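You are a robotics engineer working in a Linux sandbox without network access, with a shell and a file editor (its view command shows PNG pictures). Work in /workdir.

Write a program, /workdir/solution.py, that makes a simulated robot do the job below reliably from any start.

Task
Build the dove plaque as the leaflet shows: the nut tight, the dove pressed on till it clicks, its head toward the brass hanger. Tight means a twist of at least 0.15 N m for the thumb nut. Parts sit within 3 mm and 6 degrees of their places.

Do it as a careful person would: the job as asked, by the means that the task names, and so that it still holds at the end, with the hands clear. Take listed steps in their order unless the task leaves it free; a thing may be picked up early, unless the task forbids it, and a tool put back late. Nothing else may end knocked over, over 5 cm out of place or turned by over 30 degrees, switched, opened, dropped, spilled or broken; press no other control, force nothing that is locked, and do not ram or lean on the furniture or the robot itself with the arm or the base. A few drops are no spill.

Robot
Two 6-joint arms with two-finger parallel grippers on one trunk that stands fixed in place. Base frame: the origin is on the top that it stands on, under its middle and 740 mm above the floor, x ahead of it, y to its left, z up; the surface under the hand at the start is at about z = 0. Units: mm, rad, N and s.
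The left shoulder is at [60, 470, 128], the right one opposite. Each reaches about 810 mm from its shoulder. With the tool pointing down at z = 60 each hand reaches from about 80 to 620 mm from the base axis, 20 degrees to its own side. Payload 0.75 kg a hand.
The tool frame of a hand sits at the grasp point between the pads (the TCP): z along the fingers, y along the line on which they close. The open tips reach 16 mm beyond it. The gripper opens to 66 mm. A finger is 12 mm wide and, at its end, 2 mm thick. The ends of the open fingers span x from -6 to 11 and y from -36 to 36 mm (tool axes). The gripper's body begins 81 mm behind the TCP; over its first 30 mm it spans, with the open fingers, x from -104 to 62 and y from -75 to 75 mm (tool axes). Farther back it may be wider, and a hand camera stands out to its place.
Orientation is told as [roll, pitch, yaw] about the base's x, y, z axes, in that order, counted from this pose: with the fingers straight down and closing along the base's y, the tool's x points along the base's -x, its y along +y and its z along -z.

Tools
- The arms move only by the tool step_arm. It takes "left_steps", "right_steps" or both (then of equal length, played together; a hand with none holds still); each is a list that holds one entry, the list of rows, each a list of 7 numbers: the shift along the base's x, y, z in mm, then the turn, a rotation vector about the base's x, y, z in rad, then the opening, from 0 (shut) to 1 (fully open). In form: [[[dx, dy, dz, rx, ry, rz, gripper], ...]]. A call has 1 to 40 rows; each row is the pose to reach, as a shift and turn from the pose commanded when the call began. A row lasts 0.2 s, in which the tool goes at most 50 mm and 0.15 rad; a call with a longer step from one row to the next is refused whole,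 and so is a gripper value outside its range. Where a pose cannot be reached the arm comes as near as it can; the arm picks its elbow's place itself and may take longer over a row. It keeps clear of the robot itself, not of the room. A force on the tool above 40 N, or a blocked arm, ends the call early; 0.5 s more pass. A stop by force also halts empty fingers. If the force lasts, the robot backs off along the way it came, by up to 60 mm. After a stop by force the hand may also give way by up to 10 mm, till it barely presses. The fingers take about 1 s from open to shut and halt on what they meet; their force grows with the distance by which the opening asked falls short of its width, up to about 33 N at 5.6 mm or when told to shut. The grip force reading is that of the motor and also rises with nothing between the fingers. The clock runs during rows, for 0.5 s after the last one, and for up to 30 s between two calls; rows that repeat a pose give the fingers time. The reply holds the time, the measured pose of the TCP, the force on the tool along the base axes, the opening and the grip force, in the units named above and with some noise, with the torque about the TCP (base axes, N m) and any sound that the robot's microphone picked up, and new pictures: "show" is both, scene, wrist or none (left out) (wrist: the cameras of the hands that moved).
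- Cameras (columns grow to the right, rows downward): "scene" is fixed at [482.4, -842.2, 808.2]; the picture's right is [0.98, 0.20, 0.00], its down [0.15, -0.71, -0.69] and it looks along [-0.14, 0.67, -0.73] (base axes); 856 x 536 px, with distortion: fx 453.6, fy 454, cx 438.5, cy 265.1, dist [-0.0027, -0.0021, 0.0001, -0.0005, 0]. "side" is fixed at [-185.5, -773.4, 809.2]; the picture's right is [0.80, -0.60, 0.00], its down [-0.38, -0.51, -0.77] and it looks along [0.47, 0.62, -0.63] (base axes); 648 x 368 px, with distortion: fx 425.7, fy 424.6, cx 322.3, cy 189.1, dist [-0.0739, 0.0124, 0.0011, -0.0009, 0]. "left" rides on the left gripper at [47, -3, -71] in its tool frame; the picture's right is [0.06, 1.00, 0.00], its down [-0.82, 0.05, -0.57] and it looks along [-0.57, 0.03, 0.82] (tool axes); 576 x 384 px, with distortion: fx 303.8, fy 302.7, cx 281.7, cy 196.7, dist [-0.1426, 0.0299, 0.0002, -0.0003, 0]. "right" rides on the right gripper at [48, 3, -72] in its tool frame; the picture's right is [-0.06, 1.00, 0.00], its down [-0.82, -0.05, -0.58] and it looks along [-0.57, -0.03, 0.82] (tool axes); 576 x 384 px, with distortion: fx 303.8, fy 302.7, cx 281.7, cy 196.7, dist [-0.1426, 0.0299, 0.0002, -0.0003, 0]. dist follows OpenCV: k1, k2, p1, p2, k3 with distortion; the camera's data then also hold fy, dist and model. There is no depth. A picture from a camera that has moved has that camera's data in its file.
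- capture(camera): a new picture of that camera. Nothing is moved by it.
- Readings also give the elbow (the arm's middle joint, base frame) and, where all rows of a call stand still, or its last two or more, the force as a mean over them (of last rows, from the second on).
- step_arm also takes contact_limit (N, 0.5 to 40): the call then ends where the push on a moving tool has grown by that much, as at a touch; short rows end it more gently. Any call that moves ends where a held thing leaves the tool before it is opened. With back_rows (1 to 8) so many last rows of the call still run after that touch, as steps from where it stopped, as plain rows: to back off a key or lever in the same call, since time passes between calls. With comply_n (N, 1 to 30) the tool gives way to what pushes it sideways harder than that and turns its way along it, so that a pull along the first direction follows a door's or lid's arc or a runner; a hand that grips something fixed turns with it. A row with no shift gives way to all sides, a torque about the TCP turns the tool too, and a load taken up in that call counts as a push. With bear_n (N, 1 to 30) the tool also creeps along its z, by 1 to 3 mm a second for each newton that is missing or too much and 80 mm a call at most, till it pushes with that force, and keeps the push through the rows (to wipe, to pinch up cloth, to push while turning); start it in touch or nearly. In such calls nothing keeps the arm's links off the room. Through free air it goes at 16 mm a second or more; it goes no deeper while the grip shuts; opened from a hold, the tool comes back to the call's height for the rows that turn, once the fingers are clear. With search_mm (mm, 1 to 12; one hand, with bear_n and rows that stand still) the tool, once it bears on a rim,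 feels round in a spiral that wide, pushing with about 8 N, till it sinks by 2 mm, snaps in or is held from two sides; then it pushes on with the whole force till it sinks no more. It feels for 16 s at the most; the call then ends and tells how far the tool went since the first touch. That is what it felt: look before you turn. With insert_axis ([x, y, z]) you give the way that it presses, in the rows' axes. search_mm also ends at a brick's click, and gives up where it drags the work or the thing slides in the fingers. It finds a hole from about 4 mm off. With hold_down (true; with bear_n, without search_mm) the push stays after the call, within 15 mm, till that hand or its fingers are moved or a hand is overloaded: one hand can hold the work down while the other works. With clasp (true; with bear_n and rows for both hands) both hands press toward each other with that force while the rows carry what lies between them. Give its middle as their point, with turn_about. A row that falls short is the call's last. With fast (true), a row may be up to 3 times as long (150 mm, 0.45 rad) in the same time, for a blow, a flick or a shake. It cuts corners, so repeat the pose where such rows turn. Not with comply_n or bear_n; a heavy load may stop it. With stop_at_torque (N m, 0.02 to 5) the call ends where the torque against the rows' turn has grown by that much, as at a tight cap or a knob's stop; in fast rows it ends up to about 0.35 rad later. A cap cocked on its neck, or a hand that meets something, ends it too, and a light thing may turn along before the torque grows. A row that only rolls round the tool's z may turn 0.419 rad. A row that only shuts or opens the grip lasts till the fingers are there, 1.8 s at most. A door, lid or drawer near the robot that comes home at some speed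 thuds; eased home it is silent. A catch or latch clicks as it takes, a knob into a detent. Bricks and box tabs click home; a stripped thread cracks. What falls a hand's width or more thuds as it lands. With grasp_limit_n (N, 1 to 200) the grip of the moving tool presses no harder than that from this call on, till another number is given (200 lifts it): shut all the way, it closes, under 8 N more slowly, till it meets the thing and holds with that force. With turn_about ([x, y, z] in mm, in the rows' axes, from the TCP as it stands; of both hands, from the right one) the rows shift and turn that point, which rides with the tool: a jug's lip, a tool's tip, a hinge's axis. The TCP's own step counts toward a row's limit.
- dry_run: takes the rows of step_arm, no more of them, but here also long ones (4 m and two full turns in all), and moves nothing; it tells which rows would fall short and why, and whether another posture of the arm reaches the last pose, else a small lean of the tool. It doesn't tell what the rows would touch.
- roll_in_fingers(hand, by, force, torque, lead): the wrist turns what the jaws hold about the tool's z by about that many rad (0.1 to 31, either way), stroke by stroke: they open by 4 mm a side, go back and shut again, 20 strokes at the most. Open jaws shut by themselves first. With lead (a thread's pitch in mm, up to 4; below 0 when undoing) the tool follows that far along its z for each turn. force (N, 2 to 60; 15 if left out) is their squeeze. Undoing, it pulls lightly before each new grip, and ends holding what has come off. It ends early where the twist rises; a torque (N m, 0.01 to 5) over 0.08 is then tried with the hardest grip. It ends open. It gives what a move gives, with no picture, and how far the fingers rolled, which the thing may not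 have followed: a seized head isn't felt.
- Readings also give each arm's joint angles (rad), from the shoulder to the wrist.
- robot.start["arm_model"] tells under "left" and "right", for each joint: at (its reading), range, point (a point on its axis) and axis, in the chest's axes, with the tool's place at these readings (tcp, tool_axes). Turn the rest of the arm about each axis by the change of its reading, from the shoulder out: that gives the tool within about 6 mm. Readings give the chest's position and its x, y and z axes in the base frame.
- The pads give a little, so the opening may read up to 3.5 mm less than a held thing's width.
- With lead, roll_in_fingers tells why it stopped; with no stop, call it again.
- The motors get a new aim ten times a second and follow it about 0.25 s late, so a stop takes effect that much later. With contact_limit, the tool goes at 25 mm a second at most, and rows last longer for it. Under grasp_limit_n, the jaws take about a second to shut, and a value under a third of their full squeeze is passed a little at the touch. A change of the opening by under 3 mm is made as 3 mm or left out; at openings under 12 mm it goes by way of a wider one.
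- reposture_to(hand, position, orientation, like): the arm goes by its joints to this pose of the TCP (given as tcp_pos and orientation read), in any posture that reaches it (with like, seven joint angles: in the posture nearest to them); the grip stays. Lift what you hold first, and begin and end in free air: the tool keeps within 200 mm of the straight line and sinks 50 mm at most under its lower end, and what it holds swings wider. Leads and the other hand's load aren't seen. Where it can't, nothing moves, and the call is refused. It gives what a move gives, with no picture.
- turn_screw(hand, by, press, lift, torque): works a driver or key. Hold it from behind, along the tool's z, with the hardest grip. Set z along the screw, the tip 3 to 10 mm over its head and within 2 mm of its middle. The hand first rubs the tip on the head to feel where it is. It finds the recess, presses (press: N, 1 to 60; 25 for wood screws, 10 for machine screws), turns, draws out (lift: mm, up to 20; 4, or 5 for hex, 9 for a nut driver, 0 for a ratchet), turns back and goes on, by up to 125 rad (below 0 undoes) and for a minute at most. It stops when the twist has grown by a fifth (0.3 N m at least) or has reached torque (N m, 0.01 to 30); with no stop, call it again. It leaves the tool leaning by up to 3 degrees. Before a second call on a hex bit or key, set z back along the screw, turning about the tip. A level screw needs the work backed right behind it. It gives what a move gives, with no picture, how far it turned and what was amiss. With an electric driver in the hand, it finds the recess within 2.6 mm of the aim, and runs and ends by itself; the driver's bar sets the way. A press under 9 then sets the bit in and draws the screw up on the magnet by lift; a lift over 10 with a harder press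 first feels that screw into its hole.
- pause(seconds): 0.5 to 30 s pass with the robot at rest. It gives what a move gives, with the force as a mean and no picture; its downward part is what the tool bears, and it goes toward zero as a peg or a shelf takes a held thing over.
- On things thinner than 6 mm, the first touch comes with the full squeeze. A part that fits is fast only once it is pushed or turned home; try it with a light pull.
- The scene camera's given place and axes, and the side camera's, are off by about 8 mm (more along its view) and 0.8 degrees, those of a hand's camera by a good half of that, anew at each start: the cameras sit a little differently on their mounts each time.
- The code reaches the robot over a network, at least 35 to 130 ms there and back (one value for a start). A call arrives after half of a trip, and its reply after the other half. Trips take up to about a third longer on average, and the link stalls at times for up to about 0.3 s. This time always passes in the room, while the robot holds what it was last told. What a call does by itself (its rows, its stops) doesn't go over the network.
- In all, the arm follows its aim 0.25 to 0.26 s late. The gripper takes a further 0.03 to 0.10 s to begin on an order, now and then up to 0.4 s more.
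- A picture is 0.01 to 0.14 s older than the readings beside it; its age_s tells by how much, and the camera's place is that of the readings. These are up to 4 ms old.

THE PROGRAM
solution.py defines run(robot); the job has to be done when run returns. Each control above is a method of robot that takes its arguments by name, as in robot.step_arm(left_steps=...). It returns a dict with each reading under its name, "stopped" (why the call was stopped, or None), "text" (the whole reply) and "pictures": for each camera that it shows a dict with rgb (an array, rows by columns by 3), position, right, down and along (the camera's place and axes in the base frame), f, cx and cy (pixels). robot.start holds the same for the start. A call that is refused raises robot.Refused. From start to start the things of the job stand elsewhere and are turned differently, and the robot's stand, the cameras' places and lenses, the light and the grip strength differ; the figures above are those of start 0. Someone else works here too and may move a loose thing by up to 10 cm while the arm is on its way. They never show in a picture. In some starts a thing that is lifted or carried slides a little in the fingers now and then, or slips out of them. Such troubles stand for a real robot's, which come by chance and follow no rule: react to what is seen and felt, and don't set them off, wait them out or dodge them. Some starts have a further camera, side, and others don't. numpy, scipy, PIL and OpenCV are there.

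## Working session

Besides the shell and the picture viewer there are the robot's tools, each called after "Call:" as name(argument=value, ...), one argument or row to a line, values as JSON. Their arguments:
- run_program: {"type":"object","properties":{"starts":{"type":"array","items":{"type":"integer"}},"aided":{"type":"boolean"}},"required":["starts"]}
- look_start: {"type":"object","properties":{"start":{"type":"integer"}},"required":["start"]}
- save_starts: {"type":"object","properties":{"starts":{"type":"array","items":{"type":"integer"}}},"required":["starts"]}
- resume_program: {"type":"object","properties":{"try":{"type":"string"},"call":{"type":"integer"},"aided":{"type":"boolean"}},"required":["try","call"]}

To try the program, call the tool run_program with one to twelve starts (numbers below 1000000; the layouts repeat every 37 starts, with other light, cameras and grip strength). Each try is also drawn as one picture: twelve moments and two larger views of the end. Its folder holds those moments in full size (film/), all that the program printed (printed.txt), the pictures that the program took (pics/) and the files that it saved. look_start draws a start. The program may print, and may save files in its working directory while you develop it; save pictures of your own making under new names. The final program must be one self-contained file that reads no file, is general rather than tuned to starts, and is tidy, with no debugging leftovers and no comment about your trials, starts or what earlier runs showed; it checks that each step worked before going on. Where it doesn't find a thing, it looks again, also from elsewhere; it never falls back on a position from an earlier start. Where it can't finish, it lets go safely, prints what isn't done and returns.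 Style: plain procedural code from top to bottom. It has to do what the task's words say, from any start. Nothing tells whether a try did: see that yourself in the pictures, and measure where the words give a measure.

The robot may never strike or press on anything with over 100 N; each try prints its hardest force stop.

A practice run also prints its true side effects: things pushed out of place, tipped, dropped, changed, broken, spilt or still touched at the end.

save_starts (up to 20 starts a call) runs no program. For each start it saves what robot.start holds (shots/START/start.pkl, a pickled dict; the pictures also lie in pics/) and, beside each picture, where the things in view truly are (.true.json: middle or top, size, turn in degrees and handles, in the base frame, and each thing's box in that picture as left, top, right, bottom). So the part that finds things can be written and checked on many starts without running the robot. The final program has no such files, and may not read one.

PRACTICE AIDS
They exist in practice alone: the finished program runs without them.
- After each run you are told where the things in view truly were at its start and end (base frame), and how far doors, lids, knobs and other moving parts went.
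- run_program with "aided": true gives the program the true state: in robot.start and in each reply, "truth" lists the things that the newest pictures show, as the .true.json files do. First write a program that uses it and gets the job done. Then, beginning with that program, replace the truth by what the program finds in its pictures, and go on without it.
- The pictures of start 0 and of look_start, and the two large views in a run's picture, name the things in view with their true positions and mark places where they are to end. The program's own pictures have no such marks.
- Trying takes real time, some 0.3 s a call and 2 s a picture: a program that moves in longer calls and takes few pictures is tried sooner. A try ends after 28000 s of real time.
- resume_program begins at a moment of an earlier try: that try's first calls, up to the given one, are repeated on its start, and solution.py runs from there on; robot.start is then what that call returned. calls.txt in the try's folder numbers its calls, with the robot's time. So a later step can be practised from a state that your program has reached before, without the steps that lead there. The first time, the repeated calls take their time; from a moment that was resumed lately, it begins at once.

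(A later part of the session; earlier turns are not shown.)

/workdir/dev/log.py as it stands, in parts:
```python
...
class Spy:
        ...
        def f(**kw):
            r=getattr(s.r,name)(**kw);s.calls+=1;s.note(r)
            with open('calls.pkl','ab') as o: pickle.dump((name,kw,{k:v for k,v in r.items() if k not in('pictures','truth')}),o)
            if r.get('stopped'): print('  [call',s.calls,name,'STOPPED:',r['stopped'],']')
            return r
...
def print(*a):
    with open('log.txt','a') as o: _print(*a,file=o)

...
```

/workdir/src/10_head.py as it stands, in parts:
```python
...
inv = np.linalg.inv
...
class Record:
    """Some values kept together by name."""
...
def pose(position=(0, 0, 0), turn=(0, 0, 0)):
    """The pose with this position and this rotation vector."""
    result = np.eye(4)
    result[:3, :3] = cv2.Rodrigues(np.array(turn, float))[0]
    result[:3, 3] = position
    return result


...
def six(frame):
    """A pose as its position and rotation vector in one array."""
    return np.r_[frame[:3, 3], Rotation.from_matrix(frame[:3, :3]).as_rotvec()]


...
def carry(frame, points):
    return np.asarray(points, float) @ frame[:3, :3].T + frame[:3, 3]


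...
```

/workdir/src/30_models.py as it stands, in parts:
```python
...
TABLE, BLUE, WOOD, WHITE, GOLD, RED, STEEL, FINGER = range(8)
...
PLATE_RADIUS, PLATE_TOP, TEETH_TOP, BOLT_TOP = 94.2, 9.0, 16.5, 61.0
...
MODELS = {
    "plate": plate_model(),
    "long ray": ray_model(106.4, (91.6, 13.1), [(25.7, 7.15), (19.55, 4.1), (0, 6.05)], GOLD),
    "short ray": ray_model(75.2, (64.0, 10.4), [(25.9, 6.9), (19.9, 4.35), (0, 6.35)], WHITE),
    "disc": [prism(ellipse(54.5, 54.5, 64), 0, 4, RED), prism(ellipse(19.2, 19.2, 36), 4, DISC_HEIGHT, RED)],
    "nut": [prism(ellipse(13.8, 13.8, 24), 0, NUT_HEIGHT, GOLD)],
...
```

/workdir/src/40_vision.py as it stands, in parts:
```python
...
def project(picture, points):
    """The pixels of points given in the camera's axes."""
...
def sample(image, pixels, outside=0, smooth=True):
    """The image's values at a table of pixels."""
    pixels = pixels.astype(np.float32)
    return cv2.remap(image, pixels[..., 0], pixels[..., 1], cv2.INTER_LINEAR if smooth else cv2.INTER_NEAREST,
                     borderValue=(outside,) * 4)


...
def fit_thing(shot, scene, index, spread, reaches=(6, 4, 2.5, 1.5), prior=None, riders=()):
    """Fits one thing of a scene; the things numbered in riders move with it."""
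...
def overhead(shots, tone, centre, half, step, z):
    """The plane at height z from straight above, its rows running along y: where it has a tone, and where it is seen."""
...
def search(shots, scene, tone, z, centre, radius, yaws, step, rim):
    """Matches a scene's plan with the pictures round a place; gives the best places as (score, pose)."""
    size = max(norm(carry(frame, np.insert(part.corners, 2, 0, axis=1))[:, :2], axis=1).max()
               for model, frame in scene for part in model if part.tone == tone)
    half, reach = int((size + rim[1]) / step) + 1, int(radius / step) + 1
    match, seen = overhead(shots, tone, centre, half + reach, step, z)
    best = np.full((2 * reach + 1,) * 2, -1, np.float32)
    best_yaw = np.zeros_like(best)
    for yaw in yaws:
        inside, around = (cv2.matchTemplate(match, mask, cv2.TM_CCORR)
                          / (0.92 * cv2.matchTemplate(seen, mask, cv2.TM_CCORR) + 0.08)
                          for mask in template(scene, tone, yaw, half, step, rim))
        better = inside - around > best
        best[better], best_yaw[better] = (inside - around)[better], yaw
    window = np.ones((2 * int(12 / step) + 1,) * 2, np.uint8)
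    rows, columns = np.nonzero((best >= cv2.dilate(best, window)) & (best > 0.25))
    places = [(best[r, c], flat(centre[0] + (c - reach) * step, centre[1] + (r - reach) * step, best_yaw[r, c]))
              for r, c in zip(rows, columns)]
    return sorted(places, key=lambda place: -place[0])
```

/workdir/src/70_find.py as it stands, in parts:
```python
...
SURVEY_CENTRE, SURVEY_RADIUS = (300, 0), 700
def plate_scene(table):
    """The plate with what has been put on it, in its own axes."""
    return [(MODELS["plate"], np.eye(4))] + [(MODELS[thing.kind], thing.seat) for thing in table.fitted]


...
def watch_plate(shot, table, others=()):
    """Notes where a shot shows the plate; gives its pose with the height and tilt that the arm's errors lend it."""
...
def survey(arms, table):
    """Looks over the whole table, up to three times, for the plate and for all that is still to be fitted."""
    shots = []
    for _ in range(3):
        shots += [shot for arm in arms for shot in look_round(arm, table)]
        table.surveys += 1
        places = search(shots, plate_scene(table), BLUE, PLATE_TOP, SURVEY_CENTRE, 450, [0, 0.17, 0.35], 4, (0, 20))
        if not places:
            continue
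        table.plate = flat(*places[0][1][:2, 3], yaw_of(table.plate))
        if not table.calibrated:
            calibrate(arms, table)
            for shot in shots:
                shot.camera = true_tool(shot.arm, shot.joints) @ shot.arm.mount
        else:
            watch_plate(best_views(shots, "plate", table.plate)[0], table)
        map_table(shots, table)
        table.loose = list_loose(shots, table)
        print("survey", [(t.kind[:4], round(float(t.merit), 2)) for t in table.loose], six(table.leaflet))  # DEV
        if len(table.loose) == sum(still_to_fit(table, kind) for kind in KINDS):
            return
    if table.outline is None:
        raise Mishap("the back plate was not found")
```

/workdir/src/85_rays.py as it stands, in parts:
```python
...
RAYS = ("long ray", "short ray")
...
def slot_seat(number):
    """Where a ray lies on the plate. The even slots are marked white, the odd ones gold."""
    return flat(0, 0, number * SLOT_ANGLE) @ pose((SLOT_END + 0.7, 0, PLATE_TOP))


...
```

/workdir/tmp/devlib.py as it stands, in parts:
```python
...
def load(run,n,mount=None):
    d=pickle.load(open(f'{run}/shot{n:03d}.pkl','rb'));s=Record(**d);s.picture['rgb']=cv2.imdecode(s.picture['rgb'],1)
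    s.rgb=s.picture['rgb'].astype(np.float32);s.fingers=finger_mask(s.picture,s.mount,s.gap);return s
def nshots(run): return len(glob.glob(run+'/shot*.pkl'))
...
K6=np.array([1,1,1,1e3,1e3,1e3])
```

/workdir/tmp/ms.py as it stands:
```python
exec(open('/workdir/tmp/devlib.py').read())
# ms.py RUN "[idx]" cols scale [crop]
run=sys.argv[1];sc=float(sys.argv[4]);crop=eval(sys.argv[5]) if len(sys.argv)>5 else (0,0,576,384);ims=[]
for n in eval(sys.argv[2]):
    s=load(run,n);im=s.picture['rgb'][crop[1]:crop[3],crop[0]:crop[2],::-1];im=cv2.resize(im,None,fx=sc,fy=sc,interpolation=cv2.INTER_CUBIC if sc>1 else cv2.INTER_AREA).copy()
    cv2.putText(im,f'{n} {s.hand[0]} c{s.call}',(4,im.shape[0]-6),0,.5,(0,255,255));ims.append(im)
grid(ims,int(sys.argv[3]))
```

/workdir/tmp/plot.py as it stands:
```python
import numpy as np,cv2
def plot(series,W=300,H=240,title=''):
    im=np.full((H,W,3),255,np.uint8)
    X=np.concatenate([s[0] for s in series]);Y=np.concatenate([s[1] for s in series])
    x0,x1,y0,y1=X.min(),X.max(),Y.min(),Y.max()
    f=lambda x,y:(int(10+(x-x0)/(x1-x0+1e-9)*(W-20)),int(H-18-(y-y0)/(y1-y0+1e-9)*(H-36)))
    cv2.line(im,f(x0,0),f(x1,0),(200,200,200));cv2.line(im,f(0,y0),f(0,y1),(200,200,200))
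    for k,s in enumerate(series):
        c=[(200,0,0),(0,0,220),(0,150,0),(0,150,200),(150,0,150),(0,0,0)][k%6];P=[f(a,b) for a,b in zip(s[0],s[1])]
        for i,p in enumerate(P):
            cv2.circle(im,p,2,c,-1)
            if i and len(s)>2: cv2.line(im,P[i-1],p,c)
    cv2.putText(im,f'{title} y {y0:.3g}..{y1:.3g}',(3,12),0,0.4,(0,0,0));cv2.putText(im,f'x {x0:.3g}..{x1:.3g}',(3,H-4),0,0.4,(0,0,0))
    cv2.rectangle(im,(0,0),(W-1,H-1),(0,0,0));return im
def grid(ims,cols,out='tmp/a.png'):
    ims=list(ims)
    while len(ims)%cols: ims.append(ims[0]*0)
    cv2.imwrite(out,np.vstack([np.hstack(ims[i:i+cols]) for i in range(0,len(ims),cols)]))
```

```bash
cd /workdir && cut -c1-200 runs/015_start0/log.txt | head -150; echo ======; cut -c1-200 runs/015_start7/log.txt | head -20
```

```text
CK 0 0 t 0.0
calibration 14 cost 15.3 [1.23 1.28 1.2  0.95 0.63 0.47 2.45 1.47 1.65 2.12 0.9  0.78 1.58 0.66]
survey [('nut', 0.96), ('long', 0.95), ('long', 0.95), ('long', 0.94), ('dove', 0.94), ('shor', 0.93), ('shor', 0.92), ('shor', 0.91), ('shor', 0.9), ('long', 0.89), ('long', 0.88), ('shor', 0.87), ('
take long ray left [113.23 157.5   -0.02  -0.     0.    -0.17] tilt 0.00 call 60
  see long ray 30 share 0.96 n 128 [-1.   -0.33  0.68  0.15 -1.62  0.41]
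  down [ 1.08 -0.75 -0.53]
  gap 16.3 [ 0.98 -0.65 -0.92]
  aside long ray [ 99.44 146.51   0.     0.     0.     2.36]
  laid 0.6529148292456384
  laid 0.6529148292456384
  laid 0.6529148292456384
CK 70 0 t 149.1
take short ray right [ 268.57 -128.18    0.12    0.     -0.     -1.07] tilt 0.00 call 70
  see short ray 31 share 0.98 n 100 [-0.87  0.03  0.49 -0.07 -0.33  0.62]
  down [0.23 0.12 1.37]
  down [-0.17 -0.38 -1.02]
  gap 15.2 [-0.37 -0.57 -1.71]
  aside short ray [ 217.46 -225.31    0.      0.      0.     -1.48]
  laid 0.5276211444494489
  laid 0.5276211444494489
  laid 0.5276211444494489
CK 82 0 t 174.2
move plate left [368.04  19.17   0.     0.     0.    -0.17] [220.     0.     0.     0.     0.    -0.17] tilt 0.00 call 82
  plate 32 share 1.00 n 953 [-0.05 -0.03  0.28  0.52  0.43 -0.8 ]
  down [-0.93 -0.16  0.47]
  gap 4.8 [-0.93 -0.35 -0.14]
  laid 3.621531036513929
  laid 0.04976201407723124
  laid 0.04976201407723124
  plate 33 share 1.00 n 836 [ 0.04  0.17  0.17  1.48 -0.47  0.45]
CK 95 0 t 197.4
take long ray left [410.03 278.55   0.06  -0.     0.     2.81] tilt 0.00 call 95
  see long ray 34 share 0.96 n 129 [-0.19 -0.86 -0.4  -0.1   0.42 -3.53]
  down [1.   0.05 1.46]
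  down [1.2  0.15 0.77]
  gap 15.9 [1.1  0.15 0.38]
 slot 3 reach 435
  plate 35 share 0.92 n 401 [-0.01 -0.72 -0.01  1.12 -1.96  0.05]
  held 35 share 0.76 n 68 [-0.92 -0.67  0.68  6.89 -1.04 15.2 ] 15.9
  miss [ 1.28  0.39  0.05 11.   -5.07 16.57] height 8.8
  miss [-1.53  0.28  0.02 -0.67 -1.66  5.67] height 9.1
  miss [-0.62 -0.1   0.04  0.37 -3.48  3.64] height 9.0
  sunk [  1.4    0.67   0.25   6.15 -15.1    2.47]
  sunk [  1.4    0.67   0.25   6.15 -15.1    2.47]
  sunk [  1.4    0.67   0.25   6.15 -15.1    2.47]
  plate 36 share 0.96 n 389 [-0.12  0.45 -0.3   5.01  0.35  2.6 ]
  check 36 share 0.90 [ 3.21  1.37 -0.82 -4.52 88.57 -9.5 ]
MISHAP the long ray does not lie flat in its slot call 112
CK 112 0 t 236.7
take long ray right [224.31  34.92   9.28   0.01  -0.01   1.4 ] tilt 0.00 call 112
  see long ray 37 share 0.55 n 70 [-6.12  0.97 -0.58 -0.19  1.2   5.39]
  down [1.16 0.63 6.69]
  down [1.16 0.63 6.69]
  down [1.26 0.83 6.68]
  down [1.26 0.83 6.68]
MISHAP the fingers did not get down round the thing call 120
CK 120 0 t 252.7
take long ray right [225.63  36.96  -0.33  -0.     0.     1.42] tilt 0.00 call 120
  see long ray 38 share 0.71 n 87 [  0.6    1.94  -0.18  -0.03   0.75 -11.59]
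  down [0.57 1.19 6.93]
  down [0.56 1.19 6.91]
  down [0.66 1.49 6.91]
  down [0.65 1.39 6.99]
MISHAP the fingers did not get down round the thing call 127
CK 127 0 t 260.3
take long ray right [223.81  37.85  -0.51  -0.     0.     1.41] tilt 0.00 call 127
  see long ray 39 share 0.68 n 89 [-0.57  0.51  0.89 -0.06 -2.01 -7.42]
  down [0.32 0.39 6.78]
  down [0.5  1.09 6.85]
  down [0.9  1.89 6.97]
  down [0.9  1.89 6.97]
MISHAP the fingers did not get down round the thing call 134
Not done: the fingers did not get down round the thing
======
CK 0 0 t 0.0
MISHAP the back plate was not found call 85
CK 85 0 t 95.0
MISHAP the back plate was not found call 169
CK 169 0 t 178.7
MISHAP the back plate was not found call 253
CK 253 0 t 262.8
MISHAP the back plate was not found call 337
Not done: the back plate was not found
```

```bash
cd /workdir && cut -c1-160 runs/015_start1/log.txt | grep -v laid | sed -n 18,110p; python3 tmp/ms.py runs/015_start0 "[35,36]" 2 1.5; python3 - <<'E'
exec(open('/workdir/tmp/devlib.py').read())
for n in (35,36,37):
    s=load('runs/015_start0',n)
    T=s.truth
    print(type(T), T if not isinstance(T,list) else [t for t in T if t['centre'][2]>10 and t['name']!='back plate'])
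E
```

```text
  plate 31 share 0.99 n 944 [ 0.1   0.21 -0.05  0.76  1.43  0.76]
  down [-1.26 -0.72  0.1 ]
  gap 5.0 [-1.06 -0.92 -0.  ]
  plate 32 share 1.00 n 797 [-0.26 -0.17 -0.67 -0.52 -2.94 -0.64]
CK 92 0 t 176.8
take long ray right [ 144.16 -179.75    0.      0.      0.      3.  ] tilt 0.00 call 92
  see long ray 33 share 0.96 n 130 [-0.1  -0.25 -0.82  0.19  1.97 10.15]
  down [-0.26  2.54  1.64]
  down [ 0.48 -0.68 -1.17]
  gap 16.0 [ 0.48 -0.68 -1.17]
 slot 9 reach 425
  plate 34 share 0.94 n 440 [ 0.17 -0.21 -0.78 -3.53 -3.97 -1.64]
  held 34 share 0.88 n 91 [ 2.37 -0.08 -0.61  2.28 10.07 -3.72] 16.0
  miss [ 1.35  0.97 -0.16  1.69 15.45 -1.51] height 12.6
  miss [ 0.15  0.56  0.01  1.75 -1.06 -1.77] height 18.1
  miss [-0.57 -0.44  0.02  1.78 -1.34 -3.79] height 18.7
  miss [ 0.15 -0.21 -0.    1.05  0.46 -1.75] height 17.4
  sunk [  3.2   -0.22  -1.12  -2.82 -19.33  -1.64]
  sunk [  3.2   -0.22  -1.12  -2.82 -19.33  -1.64]
  sunk [  3.2   -0.22  -1.12  -2.82 -19.33  -1.64]
  plate 35 share 0.95 n 403 [-0.06  0.31 -0.85 -3.57 -1.23  0.34]
  check 35 share 0.83 [ 0.69 -0.89 -1.61  1.51 59.91  4.11]
CK 110 1 t 215.0
take long ray left [383.56 267.47   0.03  -0.    -0.     0.31] tilt 0.00 call 110
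  see long ray 36 share 0.98 n 125 [-0.62  0.12  0.75  0.15 -2.23 -0.59]
  down [ 1.05  0.15 -0.26]
  gap 16.2 [ 1.46 -0.04 -0.45]
 slot 3 reach 436
  plate 37 share 0.91 n 417 [-0.17  0.58 -0.45  1.47  0.67  2.61]
  held 37 share 0.82 n 81 [-0.09 -0.51 -0.03  1.29  0.76 11.63] 16.2
  miss [ 0.74 -1.54 -0.02  1.38  1.61  6.88] height 9.9
  miss [-1.41 -0.21 -0.04 -2.07  3.76 -0.06] height 10.4
  miss [-1.1  -2.28 -0.05 -2.38  4.88  0.95] height 11.0
  miss [-0.54 -0.5  -0.06 -1.73  6.25  1.07] height 9.0
  miss [ 0.4  -0.53  0.01 -1.18 -1.44 -1.23] height 9.4
  miss [-0.47 -1.32 -0.01  0.72  0.72  1.79] height 11.0
  miss [-0.07 -2.08 -0.05 -3.02  5.23  3.02] height 9.6
  sunk [ 2.2  -0.09  1.31  8.56 -7.75  1.23]
  sunk [ 2.2  -0.09  1.31  8.56 -7.75  1.23]
  sunk [ 1.8  -0.17  0.61  8.55 -7.77  1.26]
  plate 38 share 0.97 n 418 [-0.14 -0.04 -0.59 -1.2   0.28 -0.47]
  check 38 share 0.87 [ 0.81 -0.2  -0.4   4.85 40.29 -1.17]
CK 134 2 t 264.8
take long ray left [351.54  98.84  -0.03   0.    -0.     0.14] tilt 0.00 call 134
  see long ray 39 share 0.97 n 126 [ 0.67  0.23  0.6   0.02 -1.94 -2.6 ]
  down [-2.35 -1.78  1.5 ]
  down [-1.41  0.35 -2.26]
  down [ 2.28  2.89 -0.43]
  down [-0.04 -2.77  2.91]
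  gap 16.0 [-0.43 -3.17  3.02]
 slot 5 reach 437
  plate 40 share 0.92 n 370 [ 0.14  0.38 -0.59  1.82  1.04  0.75]
  held 40 share 0.92 n 97 [ 2.17 -1.95 -0.9   0.78  9.78 49.08] 16.0
  miss [ 1.08 -1.28 -0.12  0.52 11.33 46.41] height 12.3
  miss [-0.45  0.25 -0.03 -2.99  2.72  1.91] height 17.6
  sunk [ 0.92  0.72  3.18 -5.67 -8.07  2.06]
  sunk [ 0.81  0.69  3.15 -7.7  -9.02  1.97]
  sunk [ 0.74  0.77  3.15 -7.7  -9.02  1.96]
  plate 41 share 0.90 n 352 [-0.04 -0.12 -0.71  1.75  0.08  0.12]
  held 41 share 0.41 n 41 [ -1.14   2.4    0.21  -2.68  -3.4  -48.16] 15.7
MISHAP the long ray has shifted in the fingers call 153
CK 153 2 t 296.9
  aside long ray [ 99.44 146.51   0.     0.     0.     2.36]
take long ray left [ 99.82 144.25   0.     0.     0.     2.36] tilt 0.00 call 157
  see long ray 42 share 1.00 n 130 [ 0.77 -0.53 -1.23 -0.06  2.12  2.44]
  down [-0.29 -0.28  0.54]
  gap 16.2 [ 0.04 -0.41  0.06]
 slot 5 reach 437
  plate 43 share 0.90 n 343 [ 0.58 -0.24 -0.53  1.87 -1.36 -1.12]
  held 43 share 0.98 n 100 [ 1.11  0.05 -0.21 -1.89  4.09 -3.37] 16.2
  miss [ 1.95 -0.22 -0.06 -2.15  5.9  -5.18] height 3.5
  miss [-0.28 -0.76 -0.03 -3.52  3.11 -3.45] height 6.3
  miss [-0.56 -1.2  -0.03 -1.91  2.6  -1.46] height 6.6
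  miss [ 0.61 -1.39  0.02 -6.41 -2.29 -2.62] height 7.0
  miss [ 0.46 -0.63 -0.01 -5.39  0.96  2.47] height 6.8
  miss [-0.68 -1.56 -0.02 -3.99  1.42  0.49] height 6.6
  miss [ 0.64 -0.41 -0.03 -3.25  2.58  0.57] height 5.9
  sunk [  3.29  -1.04   0.09 -11.46 -14.13  -3.47]
  sunk [  3.29  -1.04   0.09 -11.46 -14.13  -3.47]
  sunk [  3.29  -1.04   0.09 -11.46 -14.13  -3.47]
  plate 44 share 1.00 n 374 [-0.15  0.55 -0.5   0.59  1.18 -3.41]
  check 44 share 0.88 [ 2.57 -0.   -1.3   5.79 83.98 -8.04]
MISHAP the long ray does not lie flat in its slot call 177
CK 177 2 t 340.6
take long ray right [191.98  24.61   8.56   0.01  -0.02   2.45] tilt 0.00 call 177
  see long ray 45 share 0.70 n 91 [ 2.11  0.68  0.36 -0.02 -0.18 -0.85]
MISHAP the long ray lies otherwise than was thought call 180
CK 180 2 t 353.6
take long ray right [230.04  34.45   0.91   0.    -0.     1.44] tilt 0.00 call 180
  see long ray 46 share 0.75 n 99 [ -0.6    3.17   0.8    0.04  -1.76 -38.03]
  down [-2.06 -0.01  4.22]
  down [-1.67  0.68  4.41]
  down [-1.57  0.68  4.41]
<class 'list'> [{'name': 'long ray', 'centre': [238.0, 87.0, 31.0], 'size': [107.0, 27.0, 12.0], 'yaw': 81.0, 'tilt': 1, 'foot_top_z': [24.0, 37.0]}]
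<class 'list'> [{'name': 'long ray', 'centre': [238.0, 89.0, 16.0], 'size': [107.0, 27.0, 12.0], 'yaw': 80.0, 'tilt': 11, 'foot_top_z': [0.0, 32.0]}]
<class 'list'> [{'name': 'long ray', 'centre': [238.0, 89.0, 16.0], 'size': [107.0, 27.0, 12.0], 'yaw': 80.0, 'tilt': 11, 'foot_top_z': [0.0, 32.0]}]
```

View /workdir/tmp/a.png

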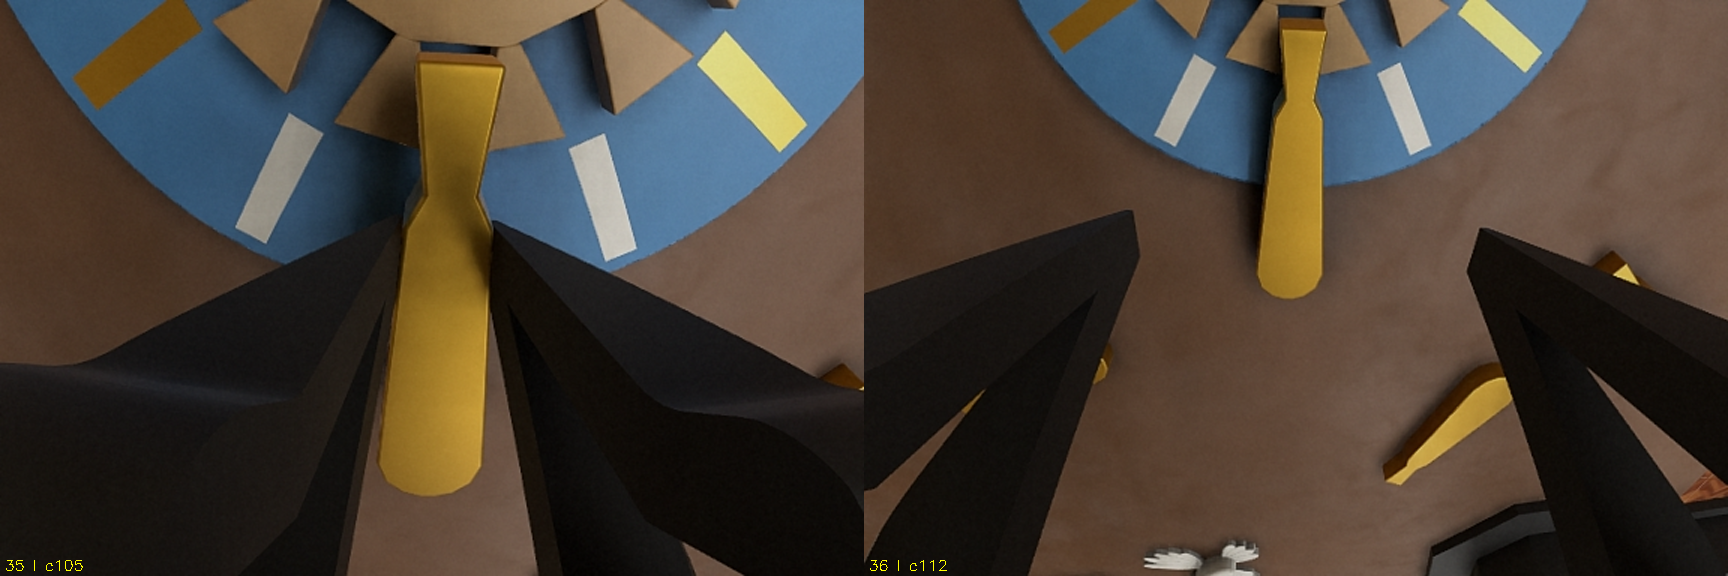

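```bash
cd /workdir && cat > tmp/tr.py <<'E'
exec(open('/workdir/tmp/devlib.py').read())
# tr.py RUN : truth of things near the plate, per shot
run=sys.argv[1];last=None;seen={}
for n in range(nshots(run)):
    d=pickle.load(open(f'{run}/shot{n:03d}.pkl','rb'))
    T=d['truth']
    if isinstance(T,dict): T=T.get('things',[])
    o=[(t['name'][:5],t['centre'],t['yaw'],t.get('tilt'),t.get('foot_top_z')) for t in T if t['centre'][2]>10]
    o=[x for x in o if str(x) not in seen]
    for x in o: seen[str(x)]=1
    if o: print(n,o)
E
python3 tmp/tr.py runs/015_start1; echo; python3 tmp/tr.py runs/011_start27 | cut -c1-200; python3 - <<'E'
exec(open('/workdir/tmp/devlib.py').read())
for k in RAYS:
    m=cv2.moments(MODELS[k][0].corners.astype(np.float32));print(k,m['m10']/m['m00'])
E
```

```text
0 [('back ', [412.0, -43.0, 31.0], -80.0, 0, [0.0, 61.0])]
32 [('back ', [243.0, -2.0, 31.0], -100.0, 0, [0.0, 61.0])]
34 [('long ', [209.0, -82.0, 34.0], -100.0, 2, [26.0, 42.0])]
35 [('long ', [206.0, -87.0, 16.0], -100.0, 11, [0.0, 33.0])]
37 [('long ', [239.0, 87.0, 31.0], 81.0, 1, [24.0, 38.0])]
38 [('long ', [237.0, 91.0, 16.0], 80.0, 11, [0.0, 32.0])]
40 [('long ', [155.0, 54.0, 34.0], 143.0, 2, [27.0, 41.0])]
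41 [('long ', [154.0, 59.0, 27.0], 138.0, 10, [12.0, 43.0])]
43 [('long ', [155.0, 57.0, 27.0], 140.0, 0, [20.0, 33.0])]
44 [('back ', [244.0, -2.0, 31.0], -100.0, 0, [0.0, 61.0]), ('long ', [153.0, 60.0, 16.0], 140.0, 11, [0.0, 33.0]), ('long ', [238.0, 91.0, 16.0], 80.0, 11, [0.0, 32.0])]

0 [('back ', [236.0, -13.0, 31.0], -102.0, 0, [0.0, 61.0])]
13 [('long ', [235.0, 319.0, 42.0], 0.0, 0, [36.0, 48.0])]
14 [('long ', [297.0, 19.0, 35.0], 17.0, 0, [29.0, 41.0])]
15 [('long ', [297.0, 17.0, 32.0], 18.0, 0, [26.0, 38.0])]
16 [('long ', [297.0, 19.0, 22.0], 18.0, 1, [15.0, 28.0])]
17 [('back ', [236.0, -12.0, 31.0], -102.0, 0, [0.0, 61.0]), ('long ', [297.0, 17.0, 40.0], 17.0, 0, [33.0, 46.0])]
18 [('long ', [297.0, 16.0, 41.0], 18.0, 0, [35.0, 48.0])]
19 [('back ', [235.0, -12.0, 31.0], -102.0, 0, [0.0, 61.0]), ('long ', [297.0, 20.0, 17.0], 18.0, 3, [8.0, 25.0])]
20 [('long ', [297.0, 20.0, 15.0], 18.0, 0, [9.0, 21.0])]
22 [('long ', [403.0, 327.0, 43.0], -38.0, 0, [36.0, 49.0])]
23 [('long ', [229.0, 77.0, 36.0], 78.0, 0, [30.0, 43.0])]
24 [('long ', [232.0, 74.0, 34.0], 78.0, 1, [28.0, 41.0])]
25 [('long ', [231.0, 76.0, 25.0], 78.0, 0, [19.0, 32.0])]
26 [('long ', [231.0, 77.0, 43.0], 78.0, 0, [37.0, 49.0])]
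27 [('long ', [232.0, 74.0, 40.0], 78.0, 2, [32.0, 47.0])]
28 [('long ', [231.0, 78.0, 22.0], 78.0, 1, [16.0, 29.0])]
29 [('back ', [235.0, -11.0, 31.0], -101.0, 0, [0.0, 61.0]), ('long ', [296.0, 21.0, 15.0], 19.0, 0, [9.0, 21.0]), ('long ', [232.0, 79.0, 39.0], 78.0, 0, [32.0, 45.0])]
30 [('long ', [232.0, 74.0, 37.0], 78.0, 1, [30.0, 44.0])]
31 [('long ', [231.0, 77.0, 23.0], 78.0, 1, [17.0, 29.0])]
32 [('long ', [249.0, 79.0, 16.0], 60.0, 169, [-1.0, 32.0])]
34 [('long ', [371.0, 136.0, 45.0], -151.0, 0, [39.0, 51.0])]
35 [('long ', [145.0, 50.0, 37.0], 139.0, 1, [30.0, 44.0])]
36 [('long ', [151.0, 47.0, 36.0], 138.0, 1, [29.0, 43.0])]
37 [('long ', [149.0, 50.0, 23.0], 138.0, 1, [17.0, 30.0])]
38 [('long ', [149.0, 50.0, 39.0], 139.0, 1, [32.0, 46.0]), ('long ', [249.0, 79.0, 16.0], 60.0, 170, [0.0, 31.0])]
39 [('long ', [151.0, 46.0, 38.0], 138.0, 2, [30.0, 45.0])]
40 [('long ', [150.0, 49.0, 23.0], 138.0, 1, [17.0, 30.0])]
41 [('long ', [147.0, 49.0, 38.0], 139.0, 1, [31.0, 45.0])]
42 [('long ', [151.0, 47.0, 36.0], 138.0, 2, [29.0, 44.0])]
43 [('long ', [150.0, 49.0, 23.0], 138.0, 1, [17.0, 29.0])]
44 [('long ', [140.0, 59.0, 15.0], 136.0, 10, [-1.0, 31.0])]
46 [('short', [340.0, -178.0, 45.0], -18.0, 0, [38.0, 51.0])]
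47 [('short', [284.0, -20.0, 36.0], -11.0, 1, [30.0, 43.0])]
48 [('short', [285.0, -20.0, 30.0], -11.0, 1, [23.0, 37.0])]
49 [('long ', [296.0, 20.0, 15.0], 18.0, 0, [9.0, 21.0]), ('short', [283.0, -22.0, 16.0], -12.0, 1, [10.0, 23.0])]
50 [('long ', [140.0, 58.0, 15.0], 136.0, 10, [-1.0, 31.0]), ('short', [283.0, -22.0, 15.0], -12.0, 0, [9.0, 21.0])]
52 [('short', [-44.0, -158.0, 42.0], -52.0, 1, [36.0, 48.0])]
53 [('short', [32.0, -34.0, 86.0], 3.0, 5, [77.0, 95.0])]
long ray 60.434595819576735
short ray 41.296534923093965
```

```bash
cd /workdir
python3 tmp/ms.py runs/015_start7 "[3,4,5,11,12,13]" 3 0.8; python3 - <<'E'
exec(open('/workdir/tmp/devlib.py').read())
S=[load('runs/015_start7',n) for n in range(2,16)]
m,seen=overhead(S,BLUE,SURVEY_CENTRE,120,4,9);print(m.max())
s=S[2];import json
T=[t for t in S[0].truth if t['name']=='back plate'] or [{'centre':[432,-114,31]}]
for s in S:
    p=project(s.picture,carry(inv(s.camera),[[410+75*np.cos(a),-114+75*np.sin(a),9] for a in np.arange(0,6.28,.1)]))
    v=sample(s.rgb,p[None])[0];v=v[v.sum(1)>0]
    if len(v): v=v[np.argsort(v[:,0]/(v[:,2]+1))[:10]];print(s.n,s.hand,v.mean(0))
E
```

```text
0.8355323
2 left [186.66 183.24 175.92]
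3 left [125.88 154.8  176.08]
4 left [121.99 191.41 244.45]
5 left [126.95 140.89 154.95]
8 left [127.21 171.64 208.18]
9 right [141.38 138.91 137.58]
10 right [111.14 171.63 217.5 ]
11 right [104.02 150.17 185.84]
12 right [73.19 69.93 64.02]
13 right [89.96 82.83 73.61]
14 right [104.44 161.27 205.94]
15 right [114.73 170.65 214.22]
```

View /workdir/tmp/a.png

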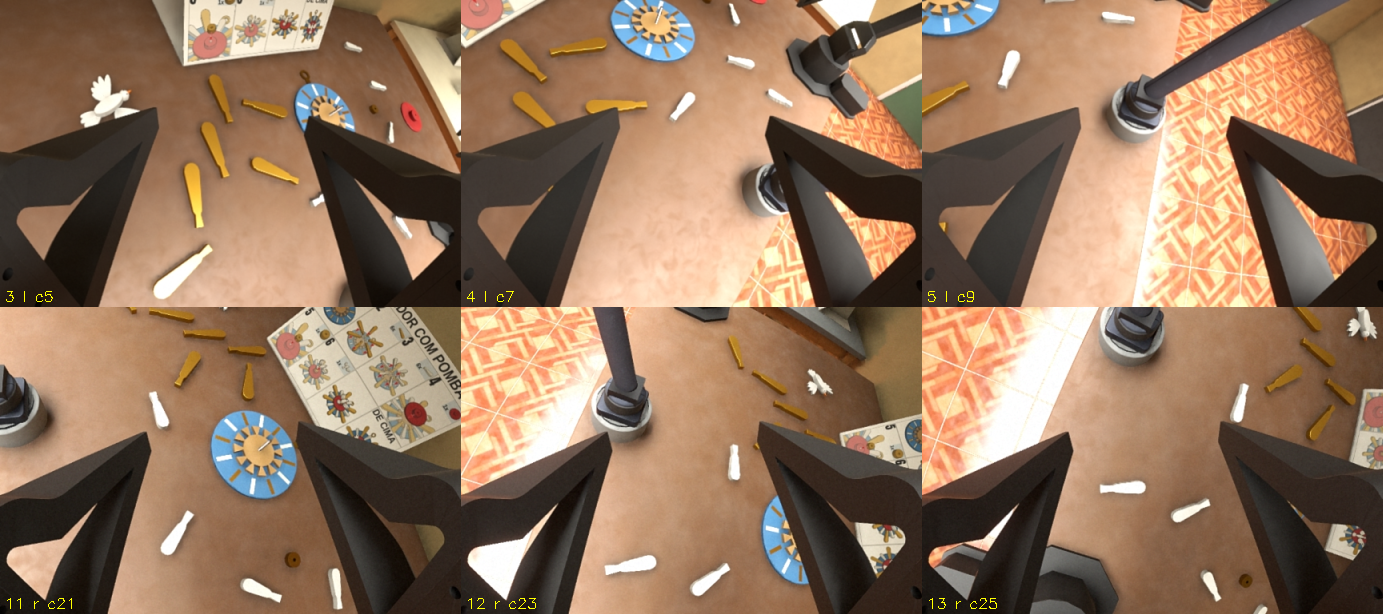

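```bash
cd /workdir && python3 - <<'E'
exec(open('/workdir/tmp/devlib.py').read())
ims=[]
for run in ['runs/015_start7']+sorted(glob.glob('runs/014_*')):
    S=[load(run,n) for n in range(2,16)];table=Record(fitted=[])
    o=[]
    for rim in ((0,20),(40,70)):
        P=search(S, plate_scene(table), BLUE, PLATE_TOP, SURVEY_CENTRE, 450, [0], 4, rim)
        o.append([(round(float(s),2),f[:2,3].tolist()) for s,f in P[:2]])
    m,seen=overhead(S,BLUE,SURVEY_CENTRE,120,4,9);b=cv2.GaussianBlur(m,(0,0),20);r,c=np.unravel_index(b.argmax(),b.shape)
    print(run[-2:],o,b.max(),300+(c-120)*4,(r-120)*4)
    ims.append(cv2.cvtColor((m*255).astype(np.uint8),cv2.COLOR_GRAY2BGR))
grid(ims,5)
E
```

```text
t7 [[], [(0.34, [396.0, -80.0])]] 0.21973029 388 -100
37 [[(0.28, [376.0, 24.0])], [(0.57, [376.0, 24.0])]] 0.2598023 364 20
38 [[(0.26, [384.0, -36.0])], [(0.53, [384.0, -36.0])]] 0.23556124 380 -40
39 [[], [(0.5, [324.0, -40.0])]] 0.24366844 320 -36
40 [[], [(0.49, [344.0, -72.0])]] 0.24886838 336 -72
41 [[], [(0.48, [368.0, -36.0])]] 0.24977767 352 -40
42 [[(0.32, [248.0, 52.0])], [(0.59, [244.0, 52.0])]] 0.25678298 240 56
43 [[], [(0.49, [408.0, -28.0])]] 0.24345788 396 -24
44 [[], [(0.32, [400.0, -80.0]), (0.3, [388.0, -104.0])]] 0.21765497 388 -100
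45 [[], [(0.44, [348.0, 100.0])]] 0.21972974 332 96
46 [[], [(0.42, [376.0, 16.0])]] 0.22623701 368 24
47 [[(0.27, [276.0, -76.0])], [(0.53, [276.0, -76.0])]] 0.24017936 280 -68
58 [[(0.3, [356.0, -212.0])], [(0.54, [360.0, -208.0])]] 0.24683481 360 -204
```

View /workdir/tmp/a.png

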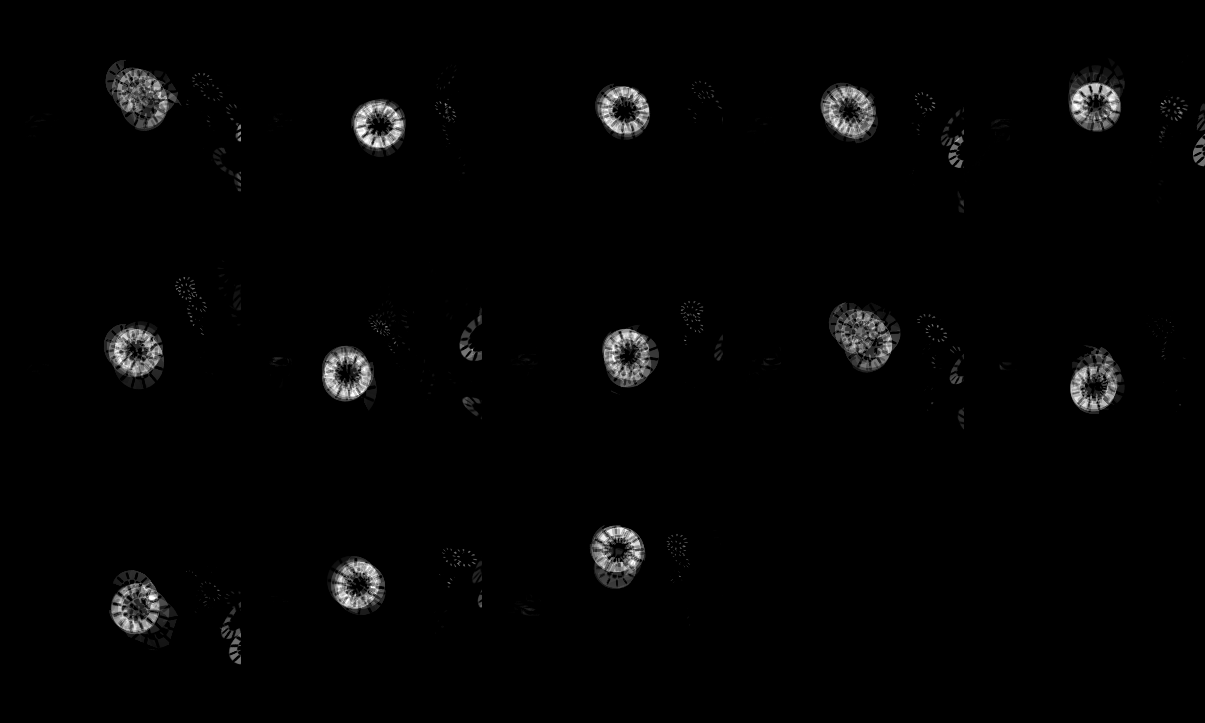

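```bash
cd /workdir && sed -i 's/SURVEY_CENTRE, 450, \[0, 0.17, 0.35\], 4, (0, 20))/SURVEY_CENTRE, 400, [0], 4, (40, 70))/' src/70_find.py && sed -i 's/(best > 0.25))/(best > 0.15))/' src/40_vision.py && cat > tmp/k1.py <<'E'
exec(open('/workdir/tmp/devlib.py').read())
def tipped(a): return pose((60.5,0,0),(0,a,0))@pose((-60.5,0,0))
for run,n,slot in (('015_start0',36,3),('015_start1',35,9),('015_start1',38,3),('015_start1',44,5),('015_start1',44,3)):
    s=load('runs/'+run,n);table=Record(plate=s.plate,fitted=[]);seat=slot_seat(slot)
    plate=watch_plate(s,table,[(MODELS['long ray'],inv(s.camera)@table.plate@seat)])
    for a in (0,0.1,0.19):
      for sp in ([3,3,3,.03,.05,.05],[2,1,.3,.01,.005,.05]):
        scene=[(m,inv(s.camera)@plate@p) for m,p in plate_scene(table)+[(MODELS['long ray'],seat@tipped(a))]]
        f=fit_thing(s,scene,1,sp);print(a,'%.2f'%f.share,six(inv(plate@seat@tipped(a))@s.camera@f.frame)*K6, np.sqrt(np.diag(inv(f.information)))*K6)
E
python3 tmp/k1.py
```

```text
  plate 36 share 0.96 n 389 [-0.12  0.45 -0.3   5.01  0.35  2.6 ]
0 0.90 [ 3.21  1.37 -0.82 -4.52 88.57 -9.5 ] [ 0.67  0.81  4.44 46.74 41.81  5.16]
0 0.52 [ -2.89   0.63  -0.07  -0.78   1.89 -12.04] [  1.33   2.69  17.77 178.21 205.85  13.76]
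0.1 0.96 [  2.76   0.9   -1.02 -10.13  39.55  -5.03] [ 0.73  0.7   3.7  39.49 33.04  4.67]
0.1 0.50 [ -1.01   1.32  -0.11  -1.22   3.6  -13.47] [ 0.67  0.73  4.51 52.13 42.39  5.17]
0.19 0.95 [  1.87   0.36  -1.34 -20.14  -7.9   -0.89] [ 0.73  0.45  2.99 26.91 25.69  3.72]
0.19 0.91 [ 1.52  0.46 -0.06 -2.3   1.65 -0.17] [ 0.83  0.52  3.21 35.92 27.03  3.67]
  plate 35 share 0.95 n 403 [-0.06  0.31 -0.85 -3.57 -1.23  0.34]
0 0.83 [ 0.69 -0.89 -1.61  1.51 59.91  4.11] [ 0.76  0.61  6.6  36.51 68.6   4.47]
0 0.65 [ 2.38 -1.01  0.01  1.03  0.22  8.15] [  3.5    2.     7.22 167.49 189.96   7.59]
0.1 0.94 [ 1.66 -0.51  1.01  4.25 59.47 -0.72] [ 0.57  0.5   2.08 39.12 17.47  2.33]
0.1 0.73 [-0.87 -0.99 -0.14  2.02  3.67  7.85] [ 0.85  0.44  4.47 36.16 44.92  4.95]
0.19 0.96 [ 0.88 -0.46 -0.98  6.9  -3.05 -0.41] [ 0.63  0.44  2.13 34.38 17.64  2.35]
0.19 0.96 [ 0.54 -0.53 -0.08  1.17  2.27 -0.18] [ 0.68  0.5   2.27 39.04 18.64  2.54]
  plate 38 share 0.97 n 418 [-0.14 -0.04 -0.59 -1.2   0.28 -0.47]
0 0.87 [ 0.81 -0.2  -0.4   4.85 40.29 -1.17] [ 0.6   0.72  4.26 53.09 44.63  3.37]
0 0.64 [-1.05 -0.68 -0.14  0.91  3.79  6.53] [  0.77   1.31   4.72 103.7   46.55   4.36]
0.1 0.94 [ 2.78 -0.4   2.13 -5.46 55.39  2.14] [ 0.6   0.31  2.36 24.96 20.4   2.41]
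0.1 0.84 [ 0.09 -0.31 -0.03  0.44  0.82 -0.26] [ 0.65  0.47  3.43 33.63 33.44  3.1 ]
0.19 0.97 [ 1.59 -0.49  1.67  1.64  6.07  3.  ] [ 0.6   0.2   2.12 16.77 17.96  2.33]
0.19 0.98 [ 2.02 -0.43  0.15 -0.59 -4.3   2.43] [ 0.65  0.26  2.45 21.58 20.96  2.47]
  plate 44 share 0.90 n 380 [-0.15  0.56 -0.53  0.35  1.64 -3.27]
0 0.88 [ 2.56  0.   -1.29  5.75 84.11 -8.18] [ 0.55  0.55  3.38 39.74 31.69  3.08]
0 0.50 [ -3.88   0.94  -0.07  -1.62   2.11 -13.94] [  2.81   1.59   6.14 121.28  56.27   7.36]
0.1 0.96 [ 2.09 -0.24 -0.99  5.82 40.16 -5.02] [ 0.43  0.36  1.89 28.25 16.92  2.1 ]
0.1 0.52 [-1.07 -0.74 -0.11  1.15  3.24  5.49] [ 0.65  0.43  4.16 37.22 39.92  2.85]
0.19 0.94 [  1.74  -0.33  -3.65   3.41 -27.05  -4.23] [ 0.45  0.39  1.83 30.72 16.05  2.2 ]
0.19 0.89 [ 0.8  -0.7  -0.08 -0.04  1.93  0.25] [ 0.86  0.4   3.29 25.59 27.59  3.99]
  plate 44 share 0.84 n 366 [-0.15  0.53 -0.49  0.93  0.81 -3.54]
0 0.95 [-0.62 -2.08 -0.29  0.65 31.98 26.77] [  1.41   1.35   8.56  37.74 100.6   15.61]
0 0.91 [-2.69 -1.88 -0.13 -3.22  3.92 29.45] [  1.78   1.76  11.48  44.7  141.15  21.41]
0.1 0.95 [-0.34 -1.08  0.24  3.26  6.57 16.09] [ 1.27  1.17  6.75 31.3  78.32 13.25]
0.1 0.96 [-0.6  -1.07 -0.02 -0.02  0.89 16.05] [ 1.33  1.19  7.04 32.39 82.65 13.49]
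0.19 0.98 [  0.12  -0.1    0.71  12.44 -14.39   5.13] [ 1.11  0.72  3.81 26.95 37.6   8.19]
0.19 0.77 [ 1.97  0.12  0.13  3.08 -3.55 -0.04] [ 1.37  0.61  3.55 30.6  32.19  7.37]
```

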